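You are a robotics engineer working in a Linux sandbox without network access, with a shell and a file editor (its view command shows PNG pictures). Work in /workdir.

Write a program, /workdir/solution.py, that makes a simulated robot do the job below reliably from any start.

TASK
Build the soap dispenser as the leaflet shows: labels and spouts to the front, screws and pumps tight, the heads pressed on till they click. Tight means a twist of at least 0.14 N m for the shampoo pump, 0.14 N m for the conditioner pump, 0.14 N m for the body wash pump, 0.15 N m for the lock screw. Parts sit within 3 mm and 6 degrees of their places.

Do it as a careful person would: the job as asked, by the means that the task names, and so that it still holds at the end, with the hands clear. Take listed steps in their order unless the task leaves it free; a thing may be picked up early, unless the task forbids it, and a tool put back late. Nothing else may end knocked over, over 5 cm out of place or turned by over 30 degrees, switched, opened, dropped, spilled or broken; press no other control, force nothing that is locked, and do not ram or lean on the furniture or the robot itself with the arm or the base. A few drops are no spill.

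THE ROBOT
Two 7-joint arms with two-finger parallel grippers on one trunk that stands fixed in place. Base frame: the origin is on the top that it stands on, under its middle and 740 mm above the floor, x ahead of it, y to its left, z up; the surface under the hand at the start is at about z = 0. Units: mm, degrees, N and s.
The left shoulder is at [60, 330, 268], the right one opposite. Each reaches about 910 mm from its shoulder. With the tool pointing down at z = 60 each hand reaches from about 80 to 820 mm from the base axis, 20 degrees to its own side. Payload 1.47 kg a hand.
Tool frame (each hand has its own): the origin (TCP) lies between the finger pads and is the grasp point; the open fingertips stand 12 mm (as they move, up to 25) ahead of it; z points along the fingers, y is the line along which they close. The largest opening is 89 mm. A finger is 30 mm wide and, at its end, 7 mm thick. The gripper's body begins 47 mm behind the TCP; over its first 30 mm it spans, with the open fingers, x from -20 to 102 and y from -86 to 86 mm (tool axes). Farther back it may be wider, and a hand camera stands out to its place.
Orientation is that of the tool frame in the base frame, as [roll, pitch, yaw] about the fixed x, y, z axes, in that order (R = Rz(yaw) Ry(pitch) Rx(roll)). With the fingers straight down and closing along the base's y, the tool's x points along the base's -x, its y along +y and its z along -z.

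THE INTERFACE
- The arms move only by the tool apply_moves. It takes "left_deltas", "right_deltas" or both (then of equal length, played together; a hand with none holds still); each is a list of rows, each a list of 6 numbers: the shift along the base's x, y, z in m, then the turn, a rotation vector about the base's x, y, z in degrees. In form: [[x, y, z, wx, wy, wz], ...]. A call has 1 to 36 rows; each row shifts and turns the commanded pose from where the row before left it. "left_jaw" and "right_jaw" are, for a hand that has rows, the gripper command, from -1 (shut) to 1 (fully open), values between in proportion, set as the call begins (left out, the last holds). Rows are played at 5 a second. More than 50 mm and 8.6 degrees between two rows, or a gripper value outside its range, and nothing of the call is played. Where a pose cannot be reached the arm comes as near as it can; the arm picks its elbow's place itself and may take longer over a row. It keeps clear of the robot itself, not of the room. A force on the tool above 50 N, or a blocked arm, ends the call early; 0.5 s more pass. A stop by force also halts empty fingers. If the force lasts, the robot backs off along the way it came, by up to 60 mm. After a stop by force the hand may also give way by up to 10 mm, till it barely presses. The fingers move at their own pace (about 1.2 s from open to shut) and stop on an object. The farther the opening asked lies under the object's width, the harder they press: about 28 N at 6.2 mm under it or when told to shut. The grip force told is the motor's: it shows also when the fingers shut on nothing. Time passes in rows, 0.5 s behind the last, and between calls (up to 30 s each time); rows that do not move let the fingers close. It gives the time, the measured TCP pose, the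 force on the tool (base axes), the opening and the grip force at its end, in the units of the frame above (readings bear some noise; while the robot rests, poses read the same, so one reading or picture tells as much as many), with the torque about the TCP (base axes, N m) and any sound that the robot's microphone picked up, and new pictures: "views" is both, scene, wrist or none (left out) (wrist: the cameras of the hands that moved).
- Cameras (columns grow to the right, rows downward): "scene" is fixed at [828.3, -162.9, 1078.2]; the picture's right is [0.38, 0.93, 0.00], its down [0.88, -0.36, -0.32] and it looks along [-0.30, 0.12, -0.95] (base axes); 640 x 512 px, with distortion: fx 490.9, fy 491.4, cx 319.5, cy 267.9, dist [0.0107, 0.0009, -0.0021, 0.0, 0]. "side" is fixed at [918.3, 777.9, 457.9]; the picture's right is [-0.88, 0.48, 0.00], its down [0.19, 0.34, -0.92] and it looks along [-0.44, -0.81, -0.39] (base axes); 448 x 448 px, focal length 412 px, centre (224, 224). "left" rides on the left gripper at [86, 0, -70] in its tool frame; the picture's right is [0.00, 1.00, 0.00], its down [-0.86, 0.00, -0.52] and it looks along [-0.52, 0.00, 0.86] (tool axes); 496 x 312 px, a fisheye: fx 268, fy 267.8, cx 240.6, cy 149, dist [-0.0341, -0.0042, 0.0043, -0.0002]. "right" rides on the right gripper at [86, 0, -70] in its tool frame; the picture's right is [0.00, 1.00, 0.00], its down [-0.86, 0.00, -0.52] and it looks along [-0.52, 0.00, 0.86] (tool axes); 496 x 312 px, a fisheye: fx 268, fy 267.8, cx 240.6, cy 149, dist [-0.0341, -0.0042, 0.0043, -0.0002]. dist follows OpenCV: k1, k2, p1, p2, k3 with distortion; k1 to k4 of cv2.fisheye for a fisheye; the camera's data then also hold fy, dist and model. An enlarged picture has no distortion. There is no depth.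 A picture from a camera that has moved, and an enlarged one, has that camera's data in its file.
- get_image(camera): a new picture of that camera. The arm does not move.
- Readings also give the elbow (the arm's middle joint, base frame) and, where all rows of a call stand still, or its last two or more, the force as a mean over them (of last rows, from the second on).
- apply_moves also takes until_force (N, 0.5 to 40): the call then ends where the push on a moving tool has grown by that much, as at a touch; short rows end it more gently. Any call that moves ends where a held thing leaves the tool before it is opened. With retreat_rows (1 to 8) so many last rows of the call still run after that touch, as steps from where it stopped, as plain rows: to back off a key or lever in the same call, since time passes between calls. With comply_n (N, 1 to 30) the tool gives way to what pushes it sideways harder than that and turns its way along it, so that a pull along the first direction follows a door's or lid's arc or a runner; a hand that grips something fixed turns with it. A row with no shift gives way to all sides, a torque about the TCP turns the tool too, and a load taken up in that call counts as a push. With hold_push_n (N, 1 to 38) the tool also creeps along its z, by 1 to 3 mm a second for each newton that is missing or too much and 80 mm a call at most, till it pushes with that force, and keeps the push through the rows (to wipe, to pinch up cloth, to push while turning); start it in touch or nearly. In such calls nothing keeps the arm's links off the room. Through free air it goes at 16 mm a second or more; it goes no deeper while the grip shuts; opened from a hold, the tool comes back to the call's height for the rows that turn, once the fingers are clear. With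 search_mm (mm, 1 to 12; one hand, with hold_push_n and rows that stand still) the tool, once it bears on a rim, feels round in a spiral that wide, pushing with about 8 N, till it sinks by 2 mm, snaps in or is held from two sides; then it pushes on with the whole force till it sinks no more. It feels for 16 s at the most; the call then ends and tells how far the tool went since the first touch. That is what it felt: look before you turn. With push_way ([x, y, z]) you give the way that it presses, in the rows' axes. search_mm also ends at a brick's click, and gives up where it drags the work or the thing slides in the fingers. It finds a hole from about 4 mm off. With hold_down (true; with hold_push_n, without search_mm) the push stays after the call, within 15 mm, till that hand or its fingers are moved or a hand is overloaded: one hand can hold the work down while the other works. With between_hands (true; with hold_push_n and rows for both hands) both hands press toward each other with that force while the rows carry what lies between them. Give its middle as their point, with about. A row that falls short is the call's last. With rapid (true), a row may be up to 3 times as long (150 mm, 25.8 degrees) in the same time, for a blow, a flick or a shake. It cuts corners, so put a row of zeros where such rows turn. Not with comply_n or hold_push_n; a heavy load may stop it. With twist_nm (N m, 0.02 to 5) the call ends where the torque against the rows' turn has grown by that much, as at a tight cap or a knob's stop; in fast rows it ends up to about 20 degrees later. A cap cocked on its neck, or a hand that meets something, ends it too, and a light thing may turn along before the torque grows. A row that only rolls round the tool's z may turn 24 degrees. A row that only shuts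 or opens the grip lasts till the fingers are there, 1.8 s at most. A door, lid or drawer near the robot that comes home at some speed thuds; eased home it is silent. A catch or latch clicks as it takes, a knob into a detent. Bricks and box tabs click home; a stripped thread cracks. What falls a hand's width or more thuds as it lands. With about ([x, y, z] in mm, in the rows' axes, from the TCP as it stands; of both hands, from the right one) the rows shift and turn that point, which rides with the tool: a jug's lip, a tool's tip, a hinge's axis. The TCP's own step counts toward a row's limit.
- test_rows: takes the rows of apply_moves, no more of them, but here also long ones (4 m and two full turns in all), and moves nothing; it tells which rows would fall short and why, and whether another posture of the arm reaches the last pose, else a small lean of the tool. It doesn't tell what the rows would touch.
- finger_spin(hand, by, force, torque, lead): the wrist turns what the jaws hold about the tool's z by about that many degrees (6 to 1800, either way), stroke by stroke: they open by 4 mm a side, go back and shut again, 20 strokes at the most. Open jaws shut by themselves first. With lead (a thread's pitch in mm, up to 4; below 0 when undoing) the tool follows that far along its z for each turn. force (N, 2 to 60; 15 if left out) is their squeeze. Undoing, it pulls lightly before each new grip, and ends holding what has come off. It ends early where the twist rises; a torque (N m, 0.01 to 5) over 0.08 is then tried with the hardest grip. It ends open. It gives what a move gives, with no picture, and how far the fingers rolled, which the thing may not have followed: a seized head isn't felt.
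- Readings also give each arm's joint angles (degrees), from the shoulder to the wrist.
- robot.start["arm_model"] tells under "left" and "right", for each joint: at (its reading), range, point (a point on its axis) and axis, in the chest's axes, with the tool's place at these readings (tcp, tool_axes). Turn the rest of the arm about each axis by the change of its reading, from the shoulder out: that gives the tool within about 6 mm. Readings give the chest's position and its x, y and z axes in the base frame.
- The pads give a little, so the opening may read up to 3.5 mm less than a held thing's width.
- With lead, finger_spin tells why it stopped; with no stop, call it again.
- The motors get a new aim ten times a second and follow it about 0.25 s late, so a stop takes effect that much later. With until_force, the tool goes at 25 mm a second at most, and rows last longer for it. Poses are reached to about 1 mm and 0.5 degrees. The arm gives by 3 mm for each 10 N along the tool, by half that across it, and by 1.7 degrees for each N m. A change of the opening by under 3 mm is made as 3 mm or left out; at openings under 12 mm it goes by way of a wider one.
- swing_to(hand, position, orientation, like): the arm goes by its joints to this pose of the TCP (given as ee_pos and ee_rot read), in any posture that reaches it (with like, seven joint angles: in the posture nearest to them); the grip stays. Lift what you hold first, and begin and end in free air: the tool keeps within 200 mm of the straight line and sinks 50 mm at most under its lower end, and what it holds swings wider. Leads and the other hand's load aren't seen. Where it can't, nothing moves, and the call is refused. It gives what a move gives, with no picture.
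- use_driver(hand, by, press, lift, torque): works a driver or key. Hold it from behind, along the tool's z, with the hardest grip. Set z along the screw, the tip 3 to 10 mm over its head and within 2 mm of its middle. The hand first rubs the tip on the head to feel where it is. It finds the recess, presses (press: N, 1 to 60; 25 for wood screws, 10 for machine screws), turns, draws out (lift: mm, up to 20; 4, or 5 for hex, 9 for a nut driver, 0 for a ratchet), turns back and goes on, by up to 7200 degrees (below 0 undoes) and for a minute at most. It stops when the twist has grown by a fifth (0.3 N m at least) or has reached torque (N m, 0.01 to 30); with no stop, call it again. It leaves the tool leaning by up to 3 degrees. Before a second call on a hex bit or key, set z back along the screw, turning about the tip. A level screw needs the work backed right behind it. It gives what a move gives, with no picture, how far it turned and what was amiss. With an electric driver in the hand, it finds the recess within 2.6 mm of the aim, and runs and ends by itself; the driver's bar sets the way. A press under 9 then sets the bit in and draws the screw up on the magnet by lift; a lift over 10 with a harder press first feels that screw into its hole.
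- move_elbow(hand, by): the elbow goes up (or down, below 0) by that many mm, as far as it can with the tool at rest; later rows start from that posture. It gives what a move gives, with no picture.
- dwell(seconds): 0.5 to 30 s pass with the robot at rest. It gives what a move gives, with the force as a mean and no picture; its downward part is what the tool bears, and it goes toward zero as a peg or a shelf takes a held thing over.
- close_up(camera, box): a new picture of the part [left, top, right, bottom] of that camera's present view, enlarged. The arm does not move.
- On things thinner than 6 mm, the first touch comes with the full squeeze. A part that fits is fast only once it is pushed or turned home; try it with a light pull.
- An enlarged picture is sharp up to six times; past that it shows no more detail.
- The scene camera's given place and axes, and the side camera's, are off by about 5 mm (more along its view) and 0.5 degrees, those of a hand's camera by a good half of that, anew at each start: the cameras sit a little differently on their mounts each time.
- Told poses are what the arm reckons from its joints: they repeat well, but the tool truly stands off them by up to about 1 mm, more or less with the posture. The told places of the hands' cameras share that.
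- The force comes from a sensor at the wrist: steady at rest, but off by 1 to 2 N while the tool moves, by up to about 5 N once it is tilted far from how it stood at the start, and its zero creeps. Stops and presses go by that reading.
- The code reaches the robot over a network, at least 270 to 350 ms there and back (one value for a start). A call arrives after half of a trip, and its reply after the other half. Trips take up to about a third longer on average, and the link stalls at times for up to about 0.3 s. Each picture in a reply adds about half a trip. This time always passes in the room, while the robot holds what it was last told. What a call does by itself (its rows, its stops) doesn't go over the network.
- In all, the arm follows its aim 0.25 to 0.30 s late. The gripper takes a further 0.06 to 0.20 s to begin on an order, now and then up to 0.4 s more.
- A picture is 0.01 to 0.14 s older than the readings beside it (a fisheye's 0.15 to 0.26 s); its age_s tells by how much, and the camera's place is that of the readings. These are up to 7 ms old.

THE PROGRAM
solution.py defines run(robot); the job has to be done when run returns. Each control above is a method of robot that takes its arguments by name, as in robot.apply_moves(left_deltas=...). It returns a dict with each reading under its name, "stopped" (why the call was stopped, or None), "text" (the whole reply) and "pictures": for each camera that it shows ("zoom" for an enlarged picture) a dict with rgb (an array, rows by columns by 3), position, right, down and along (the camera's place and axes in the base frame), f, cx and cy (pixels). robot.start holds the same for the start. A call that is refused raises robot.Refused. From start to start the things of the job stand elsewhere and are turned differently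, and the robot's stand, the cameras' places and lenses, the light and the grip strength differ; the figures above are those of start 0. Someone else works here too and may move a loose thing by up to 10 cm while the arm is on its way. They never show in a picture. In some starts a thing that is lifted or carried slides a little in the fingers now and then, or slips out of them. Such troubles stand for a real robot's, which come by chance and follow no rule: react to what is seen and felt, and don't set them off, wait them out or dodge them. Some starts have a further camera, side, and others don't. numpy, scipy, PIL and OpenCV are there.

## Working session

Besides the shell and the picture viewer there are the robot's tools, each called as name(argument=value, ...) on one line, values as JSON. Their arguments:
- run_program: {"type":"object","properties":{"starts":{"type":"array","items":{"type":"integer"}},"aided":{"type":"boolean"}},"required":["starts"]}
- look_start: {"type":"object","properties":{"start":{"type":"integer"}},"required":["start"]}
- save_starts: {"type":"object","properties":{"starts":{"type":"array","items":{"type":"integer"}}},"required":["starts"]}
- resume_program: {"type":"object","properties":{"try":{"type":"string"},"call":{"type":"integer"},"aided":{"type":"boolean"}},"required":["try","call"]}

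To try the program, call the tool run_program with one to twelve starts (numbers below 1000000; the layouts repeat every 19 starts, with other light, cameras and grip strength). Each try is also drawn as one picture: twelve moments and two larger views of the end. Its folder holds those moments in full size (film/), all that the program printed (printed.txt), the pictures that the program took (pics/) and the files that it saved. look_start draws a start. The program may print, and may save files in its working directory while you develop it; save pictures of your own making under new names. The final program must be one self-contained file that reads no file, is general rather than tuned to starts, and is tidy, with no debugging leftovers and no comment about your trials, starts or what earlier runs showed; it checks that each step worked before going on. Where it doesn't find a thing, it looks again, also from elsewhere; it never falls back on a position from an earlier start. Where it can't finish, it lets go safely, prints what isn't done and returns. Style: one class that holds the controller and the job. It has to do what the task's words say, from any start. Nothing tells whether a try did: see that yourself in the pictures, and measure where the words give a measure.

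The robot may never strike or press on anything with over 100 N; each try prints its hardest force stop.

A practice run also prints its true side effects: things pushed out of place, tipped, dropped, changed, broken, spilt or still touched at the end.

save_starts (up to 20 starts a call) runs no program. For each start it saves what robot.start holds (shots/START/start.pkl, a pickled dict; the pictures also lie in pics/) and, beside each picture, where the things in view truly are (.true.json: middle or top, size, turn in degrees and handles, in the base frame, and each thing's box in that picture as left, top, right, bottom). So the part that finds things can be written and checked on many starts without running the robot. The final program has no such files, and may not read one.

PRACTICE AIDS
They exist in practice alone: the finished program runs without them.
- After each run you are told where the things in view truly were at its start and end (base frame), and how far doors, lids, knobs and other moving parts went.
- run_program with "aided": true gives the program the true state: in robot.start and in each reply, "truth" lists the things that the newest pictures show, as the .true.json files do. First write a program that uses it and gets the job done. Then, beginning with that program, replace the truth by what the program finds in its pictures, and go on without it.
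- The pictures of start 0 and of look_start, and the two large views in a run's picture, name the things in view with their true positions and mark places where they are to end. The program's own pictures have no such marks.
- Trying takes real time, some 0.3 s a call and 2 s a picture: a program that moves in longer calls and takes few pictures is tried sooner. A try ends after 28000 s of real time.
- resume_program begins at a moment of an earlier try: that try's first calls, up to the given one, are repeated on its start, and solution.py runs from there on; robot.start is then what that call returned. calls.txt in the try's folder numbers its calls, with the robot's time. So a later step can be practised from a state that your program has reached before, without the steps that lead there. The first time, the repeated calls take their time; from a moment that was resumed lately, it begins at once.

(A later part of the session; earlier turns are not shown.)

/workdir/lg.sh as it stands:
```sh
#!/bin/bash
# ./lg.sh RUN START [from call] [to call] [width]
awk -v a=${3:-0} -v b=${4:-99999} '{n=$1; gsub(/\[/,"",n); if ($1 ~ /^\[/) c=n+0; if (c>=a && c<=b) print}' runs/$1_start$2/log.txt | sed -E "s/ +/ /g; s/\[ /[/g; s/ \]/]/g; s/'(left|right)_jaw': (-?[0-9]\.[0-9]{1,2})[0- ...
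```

```bash
cd /workdir && cat src/e_robot.py
```

```text
# ---------------------------------------------------------------- the controller and the job

class Failed(Exception):
    """A step did not work."""


class Builder:
    def __init__(self, robot):
        self.robot = robot
        self.state = robot.start
        self.lenses = robot.start["pictures"]
        self.mounts = {camera: np.eye(4) for camera in ("scene", *SIDES)}
        self.tools = {hand: self.reading(hand) for hand in SIDES}  # steadier than single readings
        self.tint = None
        self.places = {}   # the pose of every known thing that is not in a hand or on the stand
        self.mounted = {}  # the poses of the mounted parts in the stand's frame
        self.held = {}     # for a hand: the part's name and its pose in the tool's frame

    # ---- moving

    def call(self, control, **arguments):
        reply = getattr(self.robot, control)(**arguments)
        if "left_ee_pos" in reply:
            self.state = reply
        return reply

    def reading(self, hand):
        pose = shift(*self.state[f"{hand}_ee_pos"])
        pose[:3, :3] = Rotation.from_euler("xyz", self.state[f"{hand}_ee_rot"], degrees=True).as_matrix()
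        return pose

    def gap(self, hand):
        return self.state[f"{hand}_finger_gap"]

    def play(self, hand, rows, opening=None, **options):
        """Plays rows (mm and degrees) in as many calls as it takes; tells whether all were played."""
        aim = self.tools[hand]
        for row in rows:
            aim = shift(*(aim[:3, 3] + row[:3])) @ turn(*row[3:]) @ shift(*-aim[:3, 3]) @ aim
        rows = (np.array(rows) / [1000, 1000, 1000, 1, 1, 1]).tolist()
        if opening is not None:
            options[f"{hand}_jaw"] = float(np.clip(opening / 44.5 - 1, -1, 1))
        for first in range(0, len(rows), 36):
            stopped = self.call("apply_moves", **{f"{hand}_deltas": rows[first:first + 36]}, **options)["stopped"]
            if stopped:
                break
        self.tools[hand] = self.reading(hand) if stopped or differ(aim, self.reading(hand), 1.8, 0.8) else aim
        return not stopped

    def move(self, hand, *poses, step=40.0, rest=2, **options):
        """Goes through the poses in straight lines and rests."""
        rows, start = [], self.tools[hand]
        for pose in poses:
            way = pose[:3, 3] - start[:3, 3]
            twist = Rotation.from_matrix(pose[:3, :3] @ start[:3, :3].T).as_rotvec(degrees=True)
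            count = max(1, math.ceil(max(np.linalg.norm(way) / step, np.linalg.norm(twist) / 8.4)))
            rows += [np.append(way, twist) / count] * count
            start = pose
        return self.play(hand, rows + [np.zeros(6)] * rest, **options)

    def reach(self, hand, *poses, **options):
        """Goes through free air to the last of the poses, and makes sure that it got there."""
        for way in (poses, poses[-1:]):
            if not self.move(hand, *way, **options):
                raise Failed(f"the {hand} hand was stopped: {self.state['stopped']}")
            if not differ(self.tools[hand], poses[-1], 1, 0.5):
                return
        raise Failed(f"the {hand} hand does not reach {poses[-1][:3, 3].round()}")

    def jaws(self, hand, opening):
        self.play(hand, np.zeros((3, 6)), opening)

    def travel(self, hand, goal, opening=None):
        """Goes to a pose over everything in the way, turning the way that suits the wrist."""
        self.raise_elbow(hand)
        start = self.tools[hand]
        wound = SIDES[hand] * self.state[f"{hand}_joint angles"][6]
        wound += wrap(wrist_turn(hand, start) - wound)
        spin = wrist_turn(hand, goal) - wound + wrap(bearing(hand, goal) - bearing(hand, start))
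        lean = Rotation.from_matrix(start[:3, :3].T @ (turn(z=-spin) @ goal)[:3, :3]).as_rotvec(degrees=True)
        count = max(1, math.ceil(max(apart(start, goal) / 39, (abs(spin) + np.linalg.norm(lean)) / 8.2)))
        poses = []
        for share in np.linspace(0, 1, count + 1):
            pose = turn(z=share * spin) @ start @ turn(*(share * lean))
            pose[:3, 3] = start[:3, 3] + share * (goal[:3, 3] - start[:3, 3])
            poses.append(pose)
        needs = np.array([self.safe_height(hand, pose) for pose in poses])
        needs = np.minimum(np.maximum.accumulate(needs), np.maximum.accumulate(needs[::-1])[::-1])
        for pose, need in zip(poses, needs):
            pose[2, 3] = need
        self.reach(hand, *poses, goal, step=48, opening=opening)

    def raise_elbow(self, hand):
        """Keeps the elbow over the arm's line, or the shoulder would wind itself up."""
        aside = apply(turn(z=-bearing(hand, self.tools[hand])), self.state[f"{hand}_elbow"] - shoulder(hand))[1]
        if abs(aside) > 85:
            self.call("move_elbow", hand=hand, by=100)
            self.tools[hand] = self.reading(hand)

    def safe_height(self, hand, pose):
        """The TCP's height at which the hand and its load pass over the things near this pose."""
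        points = apply(pose, self.hand_points(hand, self.gap(hand)))
        rise = 0.0
        for model, place in self.world():
            local = apply(inv(place), points)
            for solid in model:
                if solid.kind == "body":
                    near = clearance(solid._replace(low=-np.inf, high=np.inf), local) < 28
                    if near.any():
                        rise = max(rise, solid.high + 12 - local[near, 2].min())
        return pose[2, 3] + rise

    def hand_points(self, hand, gap):
        """Points on the gripper and on what it holds, in the tool's frame."""
        points = [surface(gripper(round(gap)))]
        if hand in self.held:
            name, grip = self.held[hand]
            points.append(apply(grip, surface(model_of(name))))
        return np.vstack(points)

    def park(self, hand):
        self.travel(hand, shift(330, 540 * SIDES[hand], 330) @ downward(38 * SIDES[hand]))

    # ---- seeing

    def world(self, without=None):
        """The known things as models and poses."""
        things = dict(self.places, **{name: self.places["stand"] @ pose for name, pose in self.mounted.items()})
        return [(model_of(name), pose) for name, pose in things.items() if name != without]

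    def look(self, camera, points):
        """A view that shows these points as large as it can."""
        lens = self.lenses[camera]
        told = self.tools[camera] @ CAMERA if camera in SIDES else camera_pose(lens)
        pixels = project(lens, points, told @ self.mounts[camera])
        size = np.array(lens["rgb"].shape[1::-1])
        low, high = np.clip(pixels.min(0), 0, size), np.clip(pixels.max(0), 0, size)
        if camera in SIDES and (high - low).max() > size[1]:
            picture = self.call("get_image", camera=camera)["pictures"][camera]
        else:
            half = np.maximum((high - low) / 2, size[0] / 12)
            middle = np.clip((low + high) / 2, half, size - half)
            box = [int(round(value)) for value in (*(middle - half), *(middle + half))]
            picture = self.call("close_up", camera=camera, box=box)["pictures"]["zoom"]
        if camera not in SIDES:
            return make_view(picture, self.mounts[camera])
        self.tools[camera] = camera_pose(picture) @ inv(CAMERA)
        return make_view(picture, self.mounts[camera], [(grown(gripper(round(self.gap(camera)))[:-2], 1.2), self.tools[camera])])

    def look_at(self, camera, model, pose, margin):
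        points = apply(pose, surface(model))
        return self.look(camera, np.vstack([points + margin * way for way in np.vstack([np.eye(3), -np.eye(3)])]))

    def overview(self):
        """The table as the scene camera sees it with both arms aside, in three enlarged views."""
        for hand in SIDES:
            self.park(hand)
        return [self.look_at("scene", (Solid(420, 400, 1, 0, 100),), shift(510, y), 0) for y in (-340, 0, 340)]

    def find(self, views, name, area=TABLE):
        """The best place for a part in the views, and how well it is borne out."""
        part = PARTS[name]
        found = []
        for pose in search(views, part, part.floor, area, self.tint):
            pose, score = fit(views, part.model, pose, (3, 3, 0, 0, 0, 3 * bool(part.period)), step=1.5)
            if part.colour:
                score *= min(1, colour_share(views, part, pose, self.tint) / 0.35)
            if name in ("pan", "grid", "yoke") and self.taken(name, pose):
                score = 0
            found.append((pose, score))
        return max(found, key=lambda each: each[1])

    def taken(self, name, pose):
        """Whether another large part is known to lie at this pose."""
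        return any(other != name and clearance(PARTS[other].model[0]._replace(low=-np.inf, high=np.inf),
                                               apply(inv(self.places[other]), pose[:3, 3])) < 10
                   for other in ("stand", "yoke", "grid", "pan") if other in self.places)

    def survey(self):
        views = self.overview()
        rough, _ = self.find(views, "stand")
        self.places["stand"], self.tint = rough, table_tint(views, rough)
        for hand in ("left", "right"):
            self.calibrate_hand(hand)
            self.park(hand)
        told = views[0]["told"]
        self.mounts["scene"] = inv(told) @ self.places["stand"] @ inv(rough) @ told
        for view in views:
            view["pose"] = view["told"] @ self.mounts["scene"]
        for name in list(PARTS)[1:]:
            self.places[name], _ = self.find(views, name)

    def calibrate_hand(self, hand):
        """Finds how the hand's camera sits from views of the stand on all sides."""
        stand, views = self.places["stand"], []
        inward = stand[:2, 3] - shoulder(hand)[:2]
        middle = shoulder(hand)[:2] + inward * min(1, 620 / np.linalg.norm(inward))
        for spin, height in ((-115, 175), (-40, 215), (40, 165), (115, 190)):
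            self.travel(hand, shift(*middle, height) @ downward(heading(inward) + spin))
            views.append(self.look_at(hand, STAND, stand, 10))
        stand, _ = fit(views, STAND, stand, (24, 24, 0, 0, 0, 3), step=3.0)
        for spans, step in (((7, 7, 6, 0, 0, 1), 2.0), ((1, 1, 1, 0, 0, 0.5), 1.0)):
            poses = [refine([view], STAND, fit([view], STAND, stand, spans, step=step)[0], (2, 2, 2, 1, 1, 1))
                     for view in views]
            stand, mount = calibrate(views, STAND, poses)
            for view in views:
                view["pose"] = view["told"] @ mount
        self.places["stand"], self.mounts[hand] = stand, mount
        self.note("calibrated", views, STAND, stand, mount)

    def note(self, *arguments):
        pass

    def measure(self, hand, name, spans):
        """Looks at a thing where it should be; gives the pose that fits best and how well."""
        model, pose = model_of(name), self.pose_of(name)
        view = self.look_at(hand, model, pose, max(spans[:3]) + 3)
        return fit([view], model, pose, spans, self.world(name) + self.load(hand), step=max(1.0, max(spans[:3]) / 7))

    def pose_of(self, name):
        return self.places[name] if name in self.places else self.places["stand"] @ self.mounted[name]

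    def load(self, hand):
        return [(model_of(name), self.tools[hand] @ pose) for name, pose in [self.held[hand]]] if hand in self.held else []

    def check_load(self, hand):
        """Measures how the held part sits in the fingers."""
        name, grip = self.held[hand]
        pads = apply(inv(grip), [0, 0, fingertip(self.gap(hand)) - 3])
        views = [self.look_at(hand, model_of(name), self.tools[hand] @ grip, 12)]
        model, start = moved(model_of(name), *-pads), self.tools[hand] @ grip @ shift(*pads)
        pose, score = fit(views, model, start, (0.4, 0.3, 0.1, 0.3, 0.6, 0.3), self.world())
        slid, better = fit(views, model, start, (10, 0.4, 10, 0.3, 15, 0.3), self.world(), step=1.5)
        if better > score + 0.08:
            pose, score = slid, better
        self.held[hand] = name, inv(self.tools[hand]) @ pose @ shift(*-pads)
        return score

    # ---- taking and placing

    def strain(self, hand, pose, gap, things):
        """How awkward a pose of the tool is; infinite where it is out of reach or touches things."""
        if stretch(hand, pose) > LONGEST or abs(wrist_turn(hand, pose)) > 160:
            return np.inf
        points = apply(pose, surface(gripper(gap)))
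        distances = np.minimum(room(things, points), points[:, 2])
        if distances.min() < 0.3:
            return np.inf
        return (wrist_turn(hand, pose) / 100) ** 4 + 0.02 * np.exp(-distances / 5).sum()

    def plan(self, name, seats):
        """The hand, its pose in the part's frame, and the seat that suit the move best."""
        grip, things = GRIPS[kind_of(name)], self.world(name)
        period = {"screw": 30, "pump": 30, "flask": 360}.get(kind_of(name)) or PARTS[name].period
        gap, options = round(grip.width + 10), []
        for hand in SIDES:
            if SIDES[hand] * self.places[name][1, 3] < -100:
                continue
            for yaw in (0, 180):
                for pitch in (0, -12, 12) if kind_of(name) == "screw" else (0,):
                    height = grip.height + 15.5 * math.sin(math.radians(abs(pitch))) * 0
                    hold = shift(0, grip.y, height) @ downward(yaw, pitch) @ shift(z=-fingertip(grip.width))
                    takes = [(self.strain(hand, self.places[name] @ turn(z=spin) @ hold, gap, things), spin)
                             for spin in range(0, 360, period)]
                    sets = [(self.strain(hand, seat @ hold, gap - 4, things), k) for k, seat in enumerate(seats)]
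                    options.append((min(takes)[0] + min(sets)[0] + abs(pitch) / 10, hand, hold, min(takes)[1], seats[min(sets)[1]]))
        cost, hand, hold, spin, seat = min(options, key=lambda option: option[0])
        self.note("plan", name, hand, round(cost, 2), spin)
        if cost == np.inf:
            raise Failed(f"no grip for the {name}")
        self.places[name] = self.places[name] @ turn(z=spin)
        return hand, hold, seat

    def take(self, hand, name, hold):
        width = GRIPS[kind_of(name)].width
        self.travel(hand, shift(z=45) @ self.places[name] @ hold, width + 14)
        round_ = kind_of(name) in ("screw", "pump")
        self.places[name], score = self.measure(hand, name, (8, 8, 0, 0, 0, 0 if round_ else 3))
        goal = self.places[name] @ hold
        self.reach(hand, shift(z=40) @ goal, shift(z=22) @ goal, rest=0)
        if not self.move(hand, goal, step=5, until_force=6):
            raise Failed("touched")
        self.jaws(hand, 0)
        self.held[hand] = name, inv(hold)
        del self.places[name]
        self.reach(hand, shift(z=20) @ goal, step=5)

    def lower(self, hand, goal, force=4.0, step=1.5, beyond=2.0):
        """Goes down to a pose and a little farther, till it touches; gives how far above it that was."""
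        self.move(hand, shift(z=-beyond) @ goal, step=step, rest=1, until_force=force)
        return self.reading(hand)[2, 3] - goal[2, 3]

    def insert(self, hand, seat, depth, target="stand"):
        """Brings the held part over its seat (in the target's frame), and lowers it into it."""
        name, grip = self.held[hand]
        self.travel(hand, shift(z=depth + 35) @ self.pose_of(target) @ seat @ inv(grip))
        self.check_load(hand)
        pose, score = self.measure(hand, target, (3, 3, 0.5, 0, 0, 1 if target == "stand" else 0))
        if target == "stand":
            self.places["stand"] = pose
        goal = pose @ seat @ inv(self.held[hand][1])
        self.reach(hand, shift(z=depth + 30) @ goal, shift(z=depth + 4) @ goal, step=10, rest=1)
        short = self.lower(hand, goal)
        self.note("short", name, round(short, 1))
        return short

    def release(self, hand):
        name, grip = self.held.pop(hand)
        self.mounted[name] = inv(self.places["stand"]) @ self.tools[hand] @ grip
        self.jaws(hand, GRIPS[kind_of(name)].width + 10)
        self.reach(hand, shift(z=45) @ self.tools[hand], step=15)

    def mount(self, name, seats, depth):
        stand = self.places["stand"]
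        hand, hold, seat = self.plan(name, [stand @ seat for seat in seats])
        for other in SIDES:
            if other != hand and abs(self.tools[other][1, 3]) < 500:
                self.park(other)
        self.take(hand, name, hold)
        self.insert(hand, inv(stand) @ seat, depth)
        self.release(hand)
        self.measure(hand, name, (2, 2, 2, 0.5, 0.5, 1))
```

```bash
cd /workdir && cat dev/harness.py dev/t3.py
```

```text
# ================= development harness (not part of the final program)
import pickle, time, traceback, base64, zlib, os
np.set_printoptions(suppress=True, precision=2, linewidth=170)
def xyzw(p): return np.array([*p[:3,3],yaw_of(p),lean_of(p)])
def six(p): return np.array([*p[:3,3],*Rotation.from_matrix(p[:3,:3]).as_rotvec(degrees=True)])
def draw(view,items,gain=1.3,others=()):
    im=(255*(view['rgb'][...,::-1]/255.)**(1/gain)).astype(np.uint8).copy()
    for model,pose in items:
        pts,px,n=visible_edges(view,model,pose,spacing(model),others)
        if not len(pts): continue
        o,t=nearest_edges(view,px,n,max(.45/grain(view,apply(pose,pts.mean(0))),1))
        for p,k in zip(px,t): cv2.circle(im,tuple(int(v) for v in p*16),14,(0,255,0) if k>.5 else(0,0,255),-1,cv2.LINE_AA,4)
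    return im
def slim(v): return {k:x for k,x in v.items() if k not in('image','fields')}
T0=time.time(); LOG=[]; FITS=[]; COUNT=[0]; LOUD=[False]
def log(*a):
    line=f'[{COUNT[0]} {time.time()-T0:.0f}] '+' '.join(str(x) for x in a); LOG.append(line)
    if LOUD[0]: print(line)
    open('log.txt','a').write(line+'\n')
_fit=fit
def fit(views,model,pose,spans,others=(),step=1.0):
    t=time.time(); r=_fit(views,model,pose,spans,others,step)
    if len(views)!=3 or views[0]['rgb'].shape[1]!=640:
        k=len(FITS); FITS.append(dict(views=[slim(v) for v in views],model=[tuple(s) for s in model],start=pose,spans=spans,others=[([tuple(s) for s in m],p) for m,p in others],step=step,pose=r[0],score=r[1],call=COUNT[0]))
        for v in FITS[-1]['views']: v['screens']=[([tuple(s) for s in m],p) for m,p in v['screens']]
        name=[n for n,m in globals().items() if n.isupper() and m is model]
        log(f'  fit{k}',name[0] if name else '?',xyzw(r[0]),'d',six(inv(pose)@r[0]),f'score {r[1]:.2f} {time.time()-t:.1f}s')
        im=draw(views[-1],[(model,r[0])],others=others); cv2.putText(im,f'{k} c{COUNT[0]} {r[1]:.2f}',(3,14),0,.5,(0,255,255),1); cv2.imwrite(f'fit{k:03}.jpg',im)
    return r
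class Dev(Builder):
    truth={}
    def call(self,control,**a):
        COUNT[0]+=1
        r=Builder.call(self,control,**a)
        for t in r.get('truth') or []:
            old=self.truth.get(t['name']); self.truth[t['name']]=t
            if t['name']!='lock screw' and old and np.abs(np.array(old['centre'])-t['centre']).max()>0.5 and 'tray' not in t['name'] and 'towel' not in t['name'] and 'leaflet' not in t['name']: log('      TRUE',t['name'],t['centre'],t['yaw'],'tilt',t['tilt'])
        sc=[(t['centre'],t['tilt']) for t in r.get('truth') or [] if t['name']=='lock screw']
        new=[x for x in sc if x not in self.truth.setdefault('screws',[])]
        if new: self.truth['screws']+=new; log('      TRUE screw',new)
        if control not in('get_image','close_up'):
            h='left' if any('left' in str(k) for k in list(a)+[a.get('hand')]) else 'right'
            opts={k:v for k,v in a.items() if 'deltas' not in k}
            extra={k:v for k,v in r.items() if k not in self.robot.start and k!='truth' and 'mean force' not in k and 'joints allow' not in k and not k.startswith('stopped in') and not (control=='move_elbow' and 'out of reach' in k)}
            if control=='test_rows': log('   ',r['text'][:600].replace('\n',' / '))
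            else: log('   ',h[0],control if control!='apply_moves' else len(a[h+'_deltas']),opts or '',f"t{r['t']:.0f}",xyzw(self.reading(h))[:3],f'y{tool_yaw(self.reading(h)):.0f} l{180-lean_of(self.reading(h)):.1f}','F',np.array(r[h+'_wrist_force']),'T',np.array(r[h+'_torque']),'gap',r[h+'_finger_gap'],r[h+'_gripper_force'],'J',[round(j) for j in r[h+'_joint angles']],(r['stopped'] or '')[:18],extra or '')
            if control not in('apply_moves','test_rows','move_elbow') or (r['stopped'] and 'as much as was asked' not in r['stopped']): log('      TEXT',' / '.join(l for l in r['text'].split('\n') if not l.startswith(('left_','right_','chest','t:','left joints','right joints')))[:500])
        return r
    def note(self,what,*a):
        if what=='calibrated':
            views,model,pose,mount=a; log('mount',six(mount),'stand',xyzw(pose),[round(agreement([v],model,pose),2) for v in views])
        else: log(what,*a)
    def checkpoint(self,tag):
        d={k:v for k,v in self.__dict__.items() if k not in('robot','state')}
        pickle.dump(d,open(f'ck_{COUNT[0]}.pkl','wb')); log('CHECKPOINT',tag)
    @classmethod
    def resume(cls,robot,path):
        b=cls.__new__(cls); b.__dict__.update(pickle.load(open(path,'rb'))); b.robot=robot; b.state=robot.start; b.truth={}
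        COUNT[0]=int(path.split('_')[-1][:-4]); return b
    def snap(self,tag,centre,half=130):
        v=self.look_at('scene',(Solid(2*half,2*half,1,0,half),),shift(*centre[:2]),0); cv2.imwrite(f'snap_{COUNT[0]}_{tag}.jpg',v['rgb'][...,::-1]); return v
def guarded(f):
    def run(robot):
        try: f(robot)
        except Exception: log(traceback.format_exc()); print(traceback.format_exc()[-900:])
        finally: pickle.dump(FITS,open('fits.pkl','wb'))
    return run
def quick(b,hands,names):
    views=b.overview(); rough,_=b.find(views,'stand'); b.places['stand'],b.tint=rough,table_tint(views,rough)
    for h in hands: b.calibrate_hand(h); b.park(h)
    told=views[0]['told']; b.mounts['scene']=inv(told)@b.places['stand']@inv(rough)@told
    for v in views: v['pose']=v['told']@b.mounts['scene']
    for n in names: b.places[n],_=b.find(views,n); log(n,xyzw(b.places[n]))
def do(b,c,h,**k): r=b.call(c,hand=h,**k); b.tools[h]=b.reading(h); return r
def front(b,n): b.places[n]=b.places[n]@turn(z=90*round((90-yaw_of(b.places[n]))/90))
both=lambda p:[p,p@turn(z=180)]
ring=lambda p:[p@turn(z=a) for a in range(0,360,30)]
@guarded
def run(robot):
    b=Dev(robot); sx=[t for t in robot.start['truth'] if 'stand' in t['name']][0]['centre'][0]; h='left'
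    if sx in(460,496):
        quick(b,['left'],['key','block','grid'])
        B=b.places['block']; b.places['a screw']=min([B@shift(k*22) for k in(-1,1)],key=lambda p:p[1,3])
        S=b.places['stand']; seat=max([shift(k*POST_X,POCKET_Y,POST_TOP-5.5) for k in(-1,1)],key=lambda p:(S@p)[1,3])
        hand,hold,st=b.plan('a screw',ring(S@seat))
        b.take(h,'a screw',hold); short=b.insert(h,inv(S)@st,5.5)
        if short>2: b.play(h,np.zeros((3,6)),hold_push_n=8,search_mm=3); b.tools[h]=b.reading(h)
        b.release(h); b.measure(h,'a screw',(1,1,3,0,0,0)); b.checkpoint('screw in post')
        top=b.places['stand']@seat@shift(z=24)
        hand,hold,st=b.plan('key',ring(top)); home=b.places['key']; b.take(h,'key',hold); b.reach(h,shift(z=30)@b.tools[h])
        b.travel(h,shift(z=25)@st@hold); b.check_load(h); g=st@inv(b.held[h][1]); b.reach(h,shift(z=6)@g,step=8); b.checkpoint('key over')
        b.look_at(h,SCREW,top@shift(z=-24),12)
        for i in range(4):
            r=do(b,'use_driver',h,by=3000,press=10,lift=5,torque=.28); b.look_at(h,SCREW,top@shift(z=-27),12)
            if r['stopped'] or 'twist' in r['text']: break
            t=b.tools[h]; g=st@turn(z=tool_yaw(t)-tool_yaw(st@hold))@inv(b.held[h][1]); g[2,3]=t[2,3]; b.move(h,g)
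        b.checkpoint('driven')
        b.move(h,shift(z=15)@b.tools[h],step=3); b.check_load(h); b.measure(h,'a screw',(1,1,7,0,0,0))
    elif sx in(492,449):
        quick(b,['left','right'],['orange flask','orange pump','green pump','blue pump','orange head','key'])
        n='orange flask'; front(b,n)
        b.mount(n,[shift(-POCKET_PITCH,POCKET_Y,PLATE)],10.3); b.park('right'); b.checkpoint('flask')
        F=b.pose_of(n)
        hand,hold,st=b.plan('orange pump',ring(F@shift(z=126-105)))
        b.take(h,'orange pump',hold); b.reach(h,shift(z=100)@b.tools[h]); b.insert(h,inv(F)@st,105,n); b.checkpoint('pump over')
        b.move(h,shift(z=-16)@b.tools[h],step=1.5,until_force=5); b.checkpoint('pump on')
        for by in(180,180,720):
            r=do(b,'finger_spin',h,by=by,lead=3.0,force=15,torque=.22); b.look_at(h,PUMP,F@shift(z=12),5)
            if r['stopped']: break
        b.checkpoint('pump tight'); b.release(h); pose,_=b.measure(h,'orange pump',(1,1,5,0,0,0)); b.mounted['orange pump']=inv(b.places['stand'])@pose
        S=b.places['stand']; seat=flat(*pose[:2,3],pose[2,3]+138.6,yaw_of(S)-90)
        hand,hold,st=b.plan('orange head',[seat]); b.take(h,'orange head',hold); b.insert(h,inv(b.pose_of('orange pump'))@st,0,'orange pump'); b.checkpoint('head over')
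        for f in(5,10,20,30):
            b.move(h,shift(z=-16)@b.tools[h],step=1.5,until_force=f); b.look_at(h,HEAD,seat@shift(z=-8),12)
        b.release(h); b.measure(h,'orange head',(2,2,6,0,0,5)); b.checkpoint('head')
    elif sx==557:
        quick(b,['left'],[]); S=b.places['stand']
        for f in(4,8,14):
            p=S@flat(-60,-75,0,90)@shift(z=3+25)@downward(90); b.travel(h,shift(z=30)@p,0); b.reach(h,p)
            b.move(h,shift(*(S[:3,1]*25))@p,step=2,until_force=f); b.reach(h,p,shift(z=120)@p); b.measure(h,'stand',(15,15,0,0,0,6))
    else:
        b.survey(); b.checkpoint('survey')
        b.mount('pan',both(shift(0,PAN_Y,PLATE)),3.3); b.checkpoint('pan')
        b.mount('grid',both(shift(0,PAN_Y,PLATE+PAN_FLOOR)),10); b.checkpoint('grid')
        for k,c in enumerate(COLOURS):
            n=c+' flask'; front(b,n); b.mount(n,[shift((k-1)*POCKET_PITCH,POCKET_Y,PLATE)],10); b.checkpoint(n)
        b.mount('yoke',both(shift(0,POCKET_Y,POST_TOP)),20); b.checkpoint('yoke')
```

```bash
cd /workdir && ./lg.sh 012 1 20 999 230
```

```text
20 r 14 t78 [490.9 6.8 165.1] y78 l0.3 F [0.1 -0.2 -0.1] T [0.03 0.01 0.02] gap 88.8 0.1 J [-8, 28, 54, 103, -26, 62, -23] 
22 r move_elbow {'by': 100} t80 [490.7 7. 165.3] y78 l0.2 F [-0.1 0.2 -0.3] T [-0.03 -0.01 0.01] gap 88.8 0.1 J [9, 21, 33, 104, -13, 59, -31] 
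23 r 14 t84 [492. 5.8 189.6] y153 l0.1 F [0.1 0.1 -0.8] T [-0.01 0.01 0.01] gap 88.8 0.0 J [-1, 22, 45, 102, -17, 63, -103] 
24 fit9 STAND [491.94 5.71 0. 111.49 0.] d [-0.13 -0.34 0. 0. 0. 0.07] score 0.33 4.7s
24 fit10 STAND [491.44 2.56 -0.34 111.45 0.] d [-2.75 1.62 -0.34 0. 0. -0.04] score 0.84 1.0s
24 fit11 STAND [494.35 2.72 -0.88 111.42 0.] d [-3.66 -1.15 -0.88 0. 0. -0.07] score 0.84 1.2s
24 fit12 STAND [494.76 5.58 -1.05 111.51 0.] d [-1.16 -2.58 -1.05 0. 0. 0.02] score 0.89 1.3s
24 fit13 STAND [492.24 6.82 -0.9 111.41 0.] d [0.93 -0.69 -0.9 0. 0. -0.08] score 0.83 1.2s
24 fit14 STAND [492.8 4.45 0.37 111.45 0.] d [-0.11 0.05 0.37 0. 0. 0.02] score 0.84 0.5s
24 fit15 STAND [492.77 4.62 -0.31 111.44 0.] d [0.05 0.02 -0.31 0. 0. 0.01] score 0.84 0.3s
24 fit16 STAND [492.76 4.5 -0.35 111.45 0.] d [-0.05 0.07 -0.35 0. 0. 0.02] score 0.89 0.2s
24 fit17 STAND [492.79 4.61 0.16 111.39 0.] d [0.04 -0. 0.16 0. 0. -0.04] score 0.84 0.3s
24 mount [-1.35 0.79 0.2 -0.19 -0.09 -0.02] stand [492.81 4.58 0. 111.44 0.] [0.82, 0.83, 0.88, 0.84]
25 r 28 t99 [328.4 -539.4 329.4] y-38 l0.4 F [0. -0.2 -0.3] T [0.04 -0.01 0.01] gap 88.8 0.1 J [-55, -28, 13, 126, 6, 82, -6] 
26 r 3 t100 [330.7 -539.8 330.2] y-38 l0.2 F [-0.2 0.1 0.] T [-0.01 -0.04 0.02] gap 88.8 0.1 J [-55, -28, 13, 126, 6, 81, -6] 
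26 orange flask [399.36 -224.16 4. 0.15 0.]
26 orange pump [395.36 303.44 11. 0. 0.]
26 green pump [397.44 359.47 11. 0. 0.]
26 blue pump [393.37 247.47 11. 0. 0.]
26 orange head [471.66 335.71 4. -2.73 0.]
26 key [612.22 385.69 4. 88.56 0.]
26 plan orange flask right 0.69 0
27 r 20 {jaw 0.34} t120 [399.2 -224.3 136.] y90 l0.2 F [0.1 0.3 -0.5] T [-0.03 0.02 0.02] gap 59.9 0.0 J [-12, -16, 30, 148, 11, 47, -82] 
28 fit18 FLASK [399.57 -224.12 4. 89.61 0.] d [0.04 -0.21 0. 0. 0. -0.54] score 0.87 1.4s
29 r 2 t122 [398. -224.9 113.8] y90 l0.3 F [-0.5 0.2 -0.6] T [-0.02 -0.07 0.03] gap 59.9 0.0 J [-13, -13, 31, 150, 10, 42, -80] 
30 r 7 {'until_force': 6} t124 [398.4 -225.1 91.8] y90 l0.3 F [0.3 0.1 -0.4] T [-0.01 0.03 0.03] gap 59.9 0.0 J [-13, -10, 31, 151, 8, 37, -78] 
31 r 3 {jaw -1.0} t126 [398.5 -225. 92.] y90 l0.3 F [0.6 0.1 -0.2] T [-0.01 0.09 0.02] gap 45.9 27.4 J [-13, -10, 31, 151, 8, 37, -78] 
32 TRUE shampoo flask [398.0, -224.0, 87.0] 90.0 tilt 0
32 r 7 t128 [398.7 -224.4 112.2] y90 l0.3 F [-0.3 0.1 -0.6] T [-0.01 -0.05 0.01] gap 45.9 26.8 J [-12, -13, 30, 150, 9, 42, -79] 
33 TRUE shampoo flask [495.0, -61.0, 118.0] 111.0 tilt 0
33 r 11 t131 [496.2 -61.9 143.1] y111 l0.1 F [0.1 -0.1 -0.7] T [0.03 0.01 0.03] gap 45.9 27.5 J [-4, 17, 39, 114, -13, 53, -70] 
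34 fit19 ? [496.5 -61.32 122.57 111.39 0.4] d [0.29 0.05 -0.01 0.19 0.28 -0.] score 0.75 0.2s
34 fit20 ? [496.18 -60.64 123.49 111.38 0.77] d [1.03 0.11 0.91 0.09 0.7 -0.01] score 0.91 0.5s
35 fit21 STAND [492.93 5.15 0.55 111.44 0.] d [0.49 -0.32 0.55 0. 0. 0.01] score 0.90 0.7s
36 TRUE shampoo flask [496.0, -60.0, 85.0] 111.0 tilt 1
36 r 5 t136 [496.9 -61.7 110.1] y111 l0.6 F [-0.2 0.3 -0.5] T [-0.04 -0.02 0.04] gap 45.9 27.0 J [-4, 20, 37, 116, -16, 48, -69] 
37 TRUE shampoo flask [496.0, -60.0, 78.0] 111.0 tilt 1
37 r 12 {'until_force': 4.0} t138 [497.2 -61.7 102.9] y111 l0.6 F [0. -0.2 -0.6] T [0.03 0. 0.01] gap 45.9 27.3 J [-3, 21, 37, 117, -16, 47, -69] stopped in row 8 ( 
37 short orange flask 6.1
38 TRUE shampoo flask [496.0, -60.0, 73.0] 112.0 tilt 0
38 r 3 {jaw 0.25} t140 [497.3 -61.7 103.] y111 l0.6 F [0. 0. -0.3] T [0.01 -0.01 0.01] gap 56.4 0.0 J [-3, 21, 37, 116, -16, 47, -69] 
39 r 5 t142 [497. -61.2 148.5] y111 l0.6 F [0.1 0.2 -0.7] T [-0.03 0. 0.01] gap 56.4 0.0 J [-5, 16, 39, 114, -12, 53, -71] 
40 fit22 FLASK [497.05 -59.25 12.05 111.72 0.45] d [1.22 -0.97 -4.21 -0.16 0.35 0.33] score 0.81 0.3s
41 r 23 t148 [329.6 -540.7 330.4] y-38 l0.4 F [0. 0. -0.3] T [0. -0.01 0.03] gap 56.4 0.0 J [-50, -27, 9, 125, 4, 82, -4] 
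41 CHECKPOINT flask
41 plan orange pump left 0.23 300
42 l move_elbow {'by': 100} t150 [329.9 539.7 330.2] y38 l0.1 F [0.2 0. -0.2] T [-0.01 0.02 0.] gap 88.8 0.0 J [-8, -30, -23, 125, -11, 82, 11] 
43 l 16 {jaw 0.05} t155 [396.2 302.9 189.6] y-60 l0.0 F [0. -0.1 -0.1] T [0. 0.01 0.] gap 47.5 0.1 J [25, -25, -19, 146, -9, 58, -48] 
44 fit23 PUMP [392.99 303.43 11. -60. 0.] d [-1.18 -2.05 0. 0. 0. 0.] score 0.61 0.4s
45 l 2 t157 [392.4 304. 166.8] y-60 l0.1 F [0. 0.4 -0.5] T [-0.06 0. 0.] gap 47.5 0.0 J [25, -24, -20, 149, -10, 54, -48] 
46 l 7 {'until_force': 6} t160 [392.5 303.8 145.] y-60 l0.0 F [0.1 0.1 0.1] T [-0.03 0.02 0.] gap 47.5 0.0 J [25, -21, -20, 151, -10, 49, -48] 
47 TRUE shampoo pump [393.0, 302.0, 81.0] 88.0 tilt 0
47 l 3 {jaw -1.0} t162 [392.6 303.8 145.1] y-60 l0.0 F [-0.1 -0.1 0.1] T [-0.01 -0.01 0.] gap 32.7 27.5 J [25, -21, -20, 151, -10, 49, -48] 
48 TRUE shampoo pump [394.0, 303.0, 101.0] 88.0 tilt 0
48 l 7 t164 [392.6 304.1 165.3] y-60 l0.0 F [0. 0. -0.1] T [-0.01 -0.01 -0.01] gap 32.7 27.7 J [24, -23, -20, 149, -10, 53, -48] 
49 TRUE shampoo pump [394.0, 302.0, 201.0] 88.0 tilt 0
49 l 5 t166 [392.6 303.9 265.2] y-60 l0.0 F [0. 0. -0.1] T [0. -0.01 0.01] gap 32.7 27.5 J [24, -29, -16, 137, -8, 72, -48] 
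50 TRUE shampoo pump [498.0, -62.0, 246.0] 110.0 tilt 0
50 l 15 t170 [496.7 -60.4 311.3] y-38 l0.3 F [-0.1 0.2 -0.1] T [-0.04 -0.02 0.01] gap 32.7 28.0 J [38, 22, 5, 74, -2, 83, 4] 
51 fit24 ? [496.82 -60.79 289.2 -38.42 0.23] d [0.34 -0.37 -0.06 -0.05 -0.04 -0.] score 0.82 0.2s
51 fit25 ? [495.36 -59.67 287.44 -38.42 1.32] d [-1.5 -0.4 -1.81 -0.06 1.41 0.] score 0.86 0.5s
52 fit26 FLASK [497.02 -60.13 15.81 111.39 0.13] d [0.4 -0.62 -0.45 -0. -0. -0.] score 0.64 0.4s
53 TRUE shampoo pump [498.0, -61.0, 214.0] 109.0 tilt 0
53 l 5 t174 [496.8 -59.5 279.6] y-39 l0.2 F [0. 0.1 -0.3] T [-0.02 0. 0.] gap 32.7 28.1 J [38, 22, 5, 80, -2, 78, 4] 
54 TRUE shampoo pump [497.0, -61.0, 160.0] 109.0 tilt 0
54 l 36 {'until_force': 4.0} t182 [496.8 -59.4 225.6] y-39 l0.2 F [-0.1 0.1 -0.2] T [-0.02 -0.02 0.01] gap 32.7 27.2 J [40, 23, 2, 88, 0, 70, 3] 
55 TRUE shampoo pump [497.0, -61.0, 106.0] 109.0 tilt 0
55 l 36 {'until_force': 4.0} t190 [496.7 -59.7 171.5] y-39 l0.2 F [-0.1 -0.3 0.1] T [0.03 -0.02 0.] gap 32.7 28.0 J [40, 25, 2, 94, -1, 62, 3] 
56 TRUE shampoo pump [497.0, -61.0, 103.0] 109.0 tilt 0
56 l 3 {'until_force': 4.0} t191 [496.5 -59.7 168.4] y-39 l0.2 F [-0.1 -0.3 -0.1] T [0.04 -0.02 0.] gap 32.7 28.0 J [40, 25, 2, 94, -1, 61, 3] 
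56 short orange pump -2.4
56 CHECKPOINT pump over
57 TRUE shampoo pump [498.0, -61.0, 101.0] 109.0 tilt 0
57 l 13 {'until_force': 5} t193 [497.1 -59.8 165.6] y-39 l0.2 F [0.1 -0.3 0.6] T [0.05 0.04 0.01] gap 32.7 27.7 J [40, 25, 2, 94, -1, 61, 3] stopped in row 6 ( 
57 CHECKPOINT pump on
58 TRUE shampoo pump [496.0, -60.0, 96.0] -72.0 tilt 0
58 l finger_spin {'by': 180, 'lead': 3.0, 'force': 15, 'torque': 0.22} t212 [497.2 -59.2 163.3] y-39 l0.4 F [-0.3 -0.2 -0.3] T [0.02 -0.04 0.] gap 48.9 0.0 J [37, 25, 5, 94, -2, 60, 4] {'fingers rolled': 180.0, 'strokes': 3}
58 TEXT fingers rolled: 180.0 / strokes: 3
60 TRUE shampoo pump [496.0, -60.0, 95.0] 109.0 tilt 0
60 l finger_spin {'by': 180, 'lead': 3.0, 'force': 15, 'torque': 0.22} t231 [496.5 -59.5 162.1] y-39 l0.2 F [0.1 0. 0.3] T [0. 0. 0.] gap 48.9 0.0 J [35, 25, 8, 94, -4, 60, 5] {'fingers rolled': 180.0, 'strokes': 3}
60 TEXT fingers rolled: 180.0 / strokes: 3
62 TRUE shampoo pump [496.0, -60.0, 89.0] 109.0 tilt 0
62 l finger_spin {'by': 720, 'lead': 3.0, 'force': 15, 'torque': 0.22} t276 [496. -59.3 156.2] y140 l0.2 F [0.3 0.1 0.3] T [-0.03 0.04 0.] gap 48.9 0.1 J [8, 32, 42, 94, -24, 63, -163] {'fingers rolled': 720.0, 'strokes': 5}
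62 TEXT fingers rolled: 720.0 / strokes: 5
63 CHECKPOINT pump tight
64 l 3 {jaw -0.03} t278 [496. -59.3 156.2] y140 l0.2 F [0.3 -0.1 0.2] T [-0.01 0.04 0.] gap 42.9 0.0 J [8, 32, 42, 94, -24, 63, -163] 
65 l 5 t280 [496.3 -58.6 201.1] y140 l0.2 F [0. -0.2 0.1] T [0.03 0. 0.] gap 42.9 0.1 J [7, 30, 44, 90, -21, 69, -164] 
66 fit27 PUMP [497.11 -59.1 18.74 140.52 0.08] d [-0.95 -0.2 -3.22 -0. -0. 0.] score 0.91 0.3s
66 plan orange head left 0.72 0
67 l 31 {jaw -0.19} t288 [472.1 335.8 77.3] y-3 l0.2 F [0.1 0.1 -0.2] T [-0.03 0.02 0.] gap 35.9 0.1 J [-13, 4, 12, 140, -1, 36, -3] 
68 fit28 HEAD [469.05 335.31 4. -2.41 0.] d [-2.58 -0.52 0. 0. 0. 0.32] score 0.87 0.3s
69 l 2 t290 [469.2 334.8 54.1] y-3 l0.3 F [0.3 -0.1 0.1] T [0.01 0.05 0.] gap 35.9 0.0 J [-13, 7, 12, 141, -2, 32, -2] 
70 TRUE drip grid [551.0, 257.0, 15.0] 88.0 tilt 0
70 TRUE body wash pump [392.0, 247.0, 80.0] 88.0 tilt 0
70 TRUE conditioner pump [396.0, 359.0, 80.0] 88.0 tilt 0
70 l 7 {'until_force': 6} t293 [469. 335.1 34.4] y-3 l0.3 F [0.5 0. 0.7] T [0.02 0.09 -0.01] gap 35.9 0.1 J [-12, 10, 11, 142, -4, 28, -1] stopped in row 7 ( 
70 Traceback (most recent call last):
 File "solution.py", line 985, in run
 try: f(robot)
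 ~^^^^^^^
 File "solution.py", line 1033, in run
 hand,hold,st=b.plan('orange head',[seat]); b.take(h,'orange head',hold); b.insert(h,inv(b.pose_of('orange pump'))@st,0,'orange pump'); b.checkpoint('head over')
 ~~~~~~^^^^^^^^^^^^^^^^^^^^^^
 File "solution.py", line 879, in take
 raise Failed("touched")
<run_path>.Failed: touched
```

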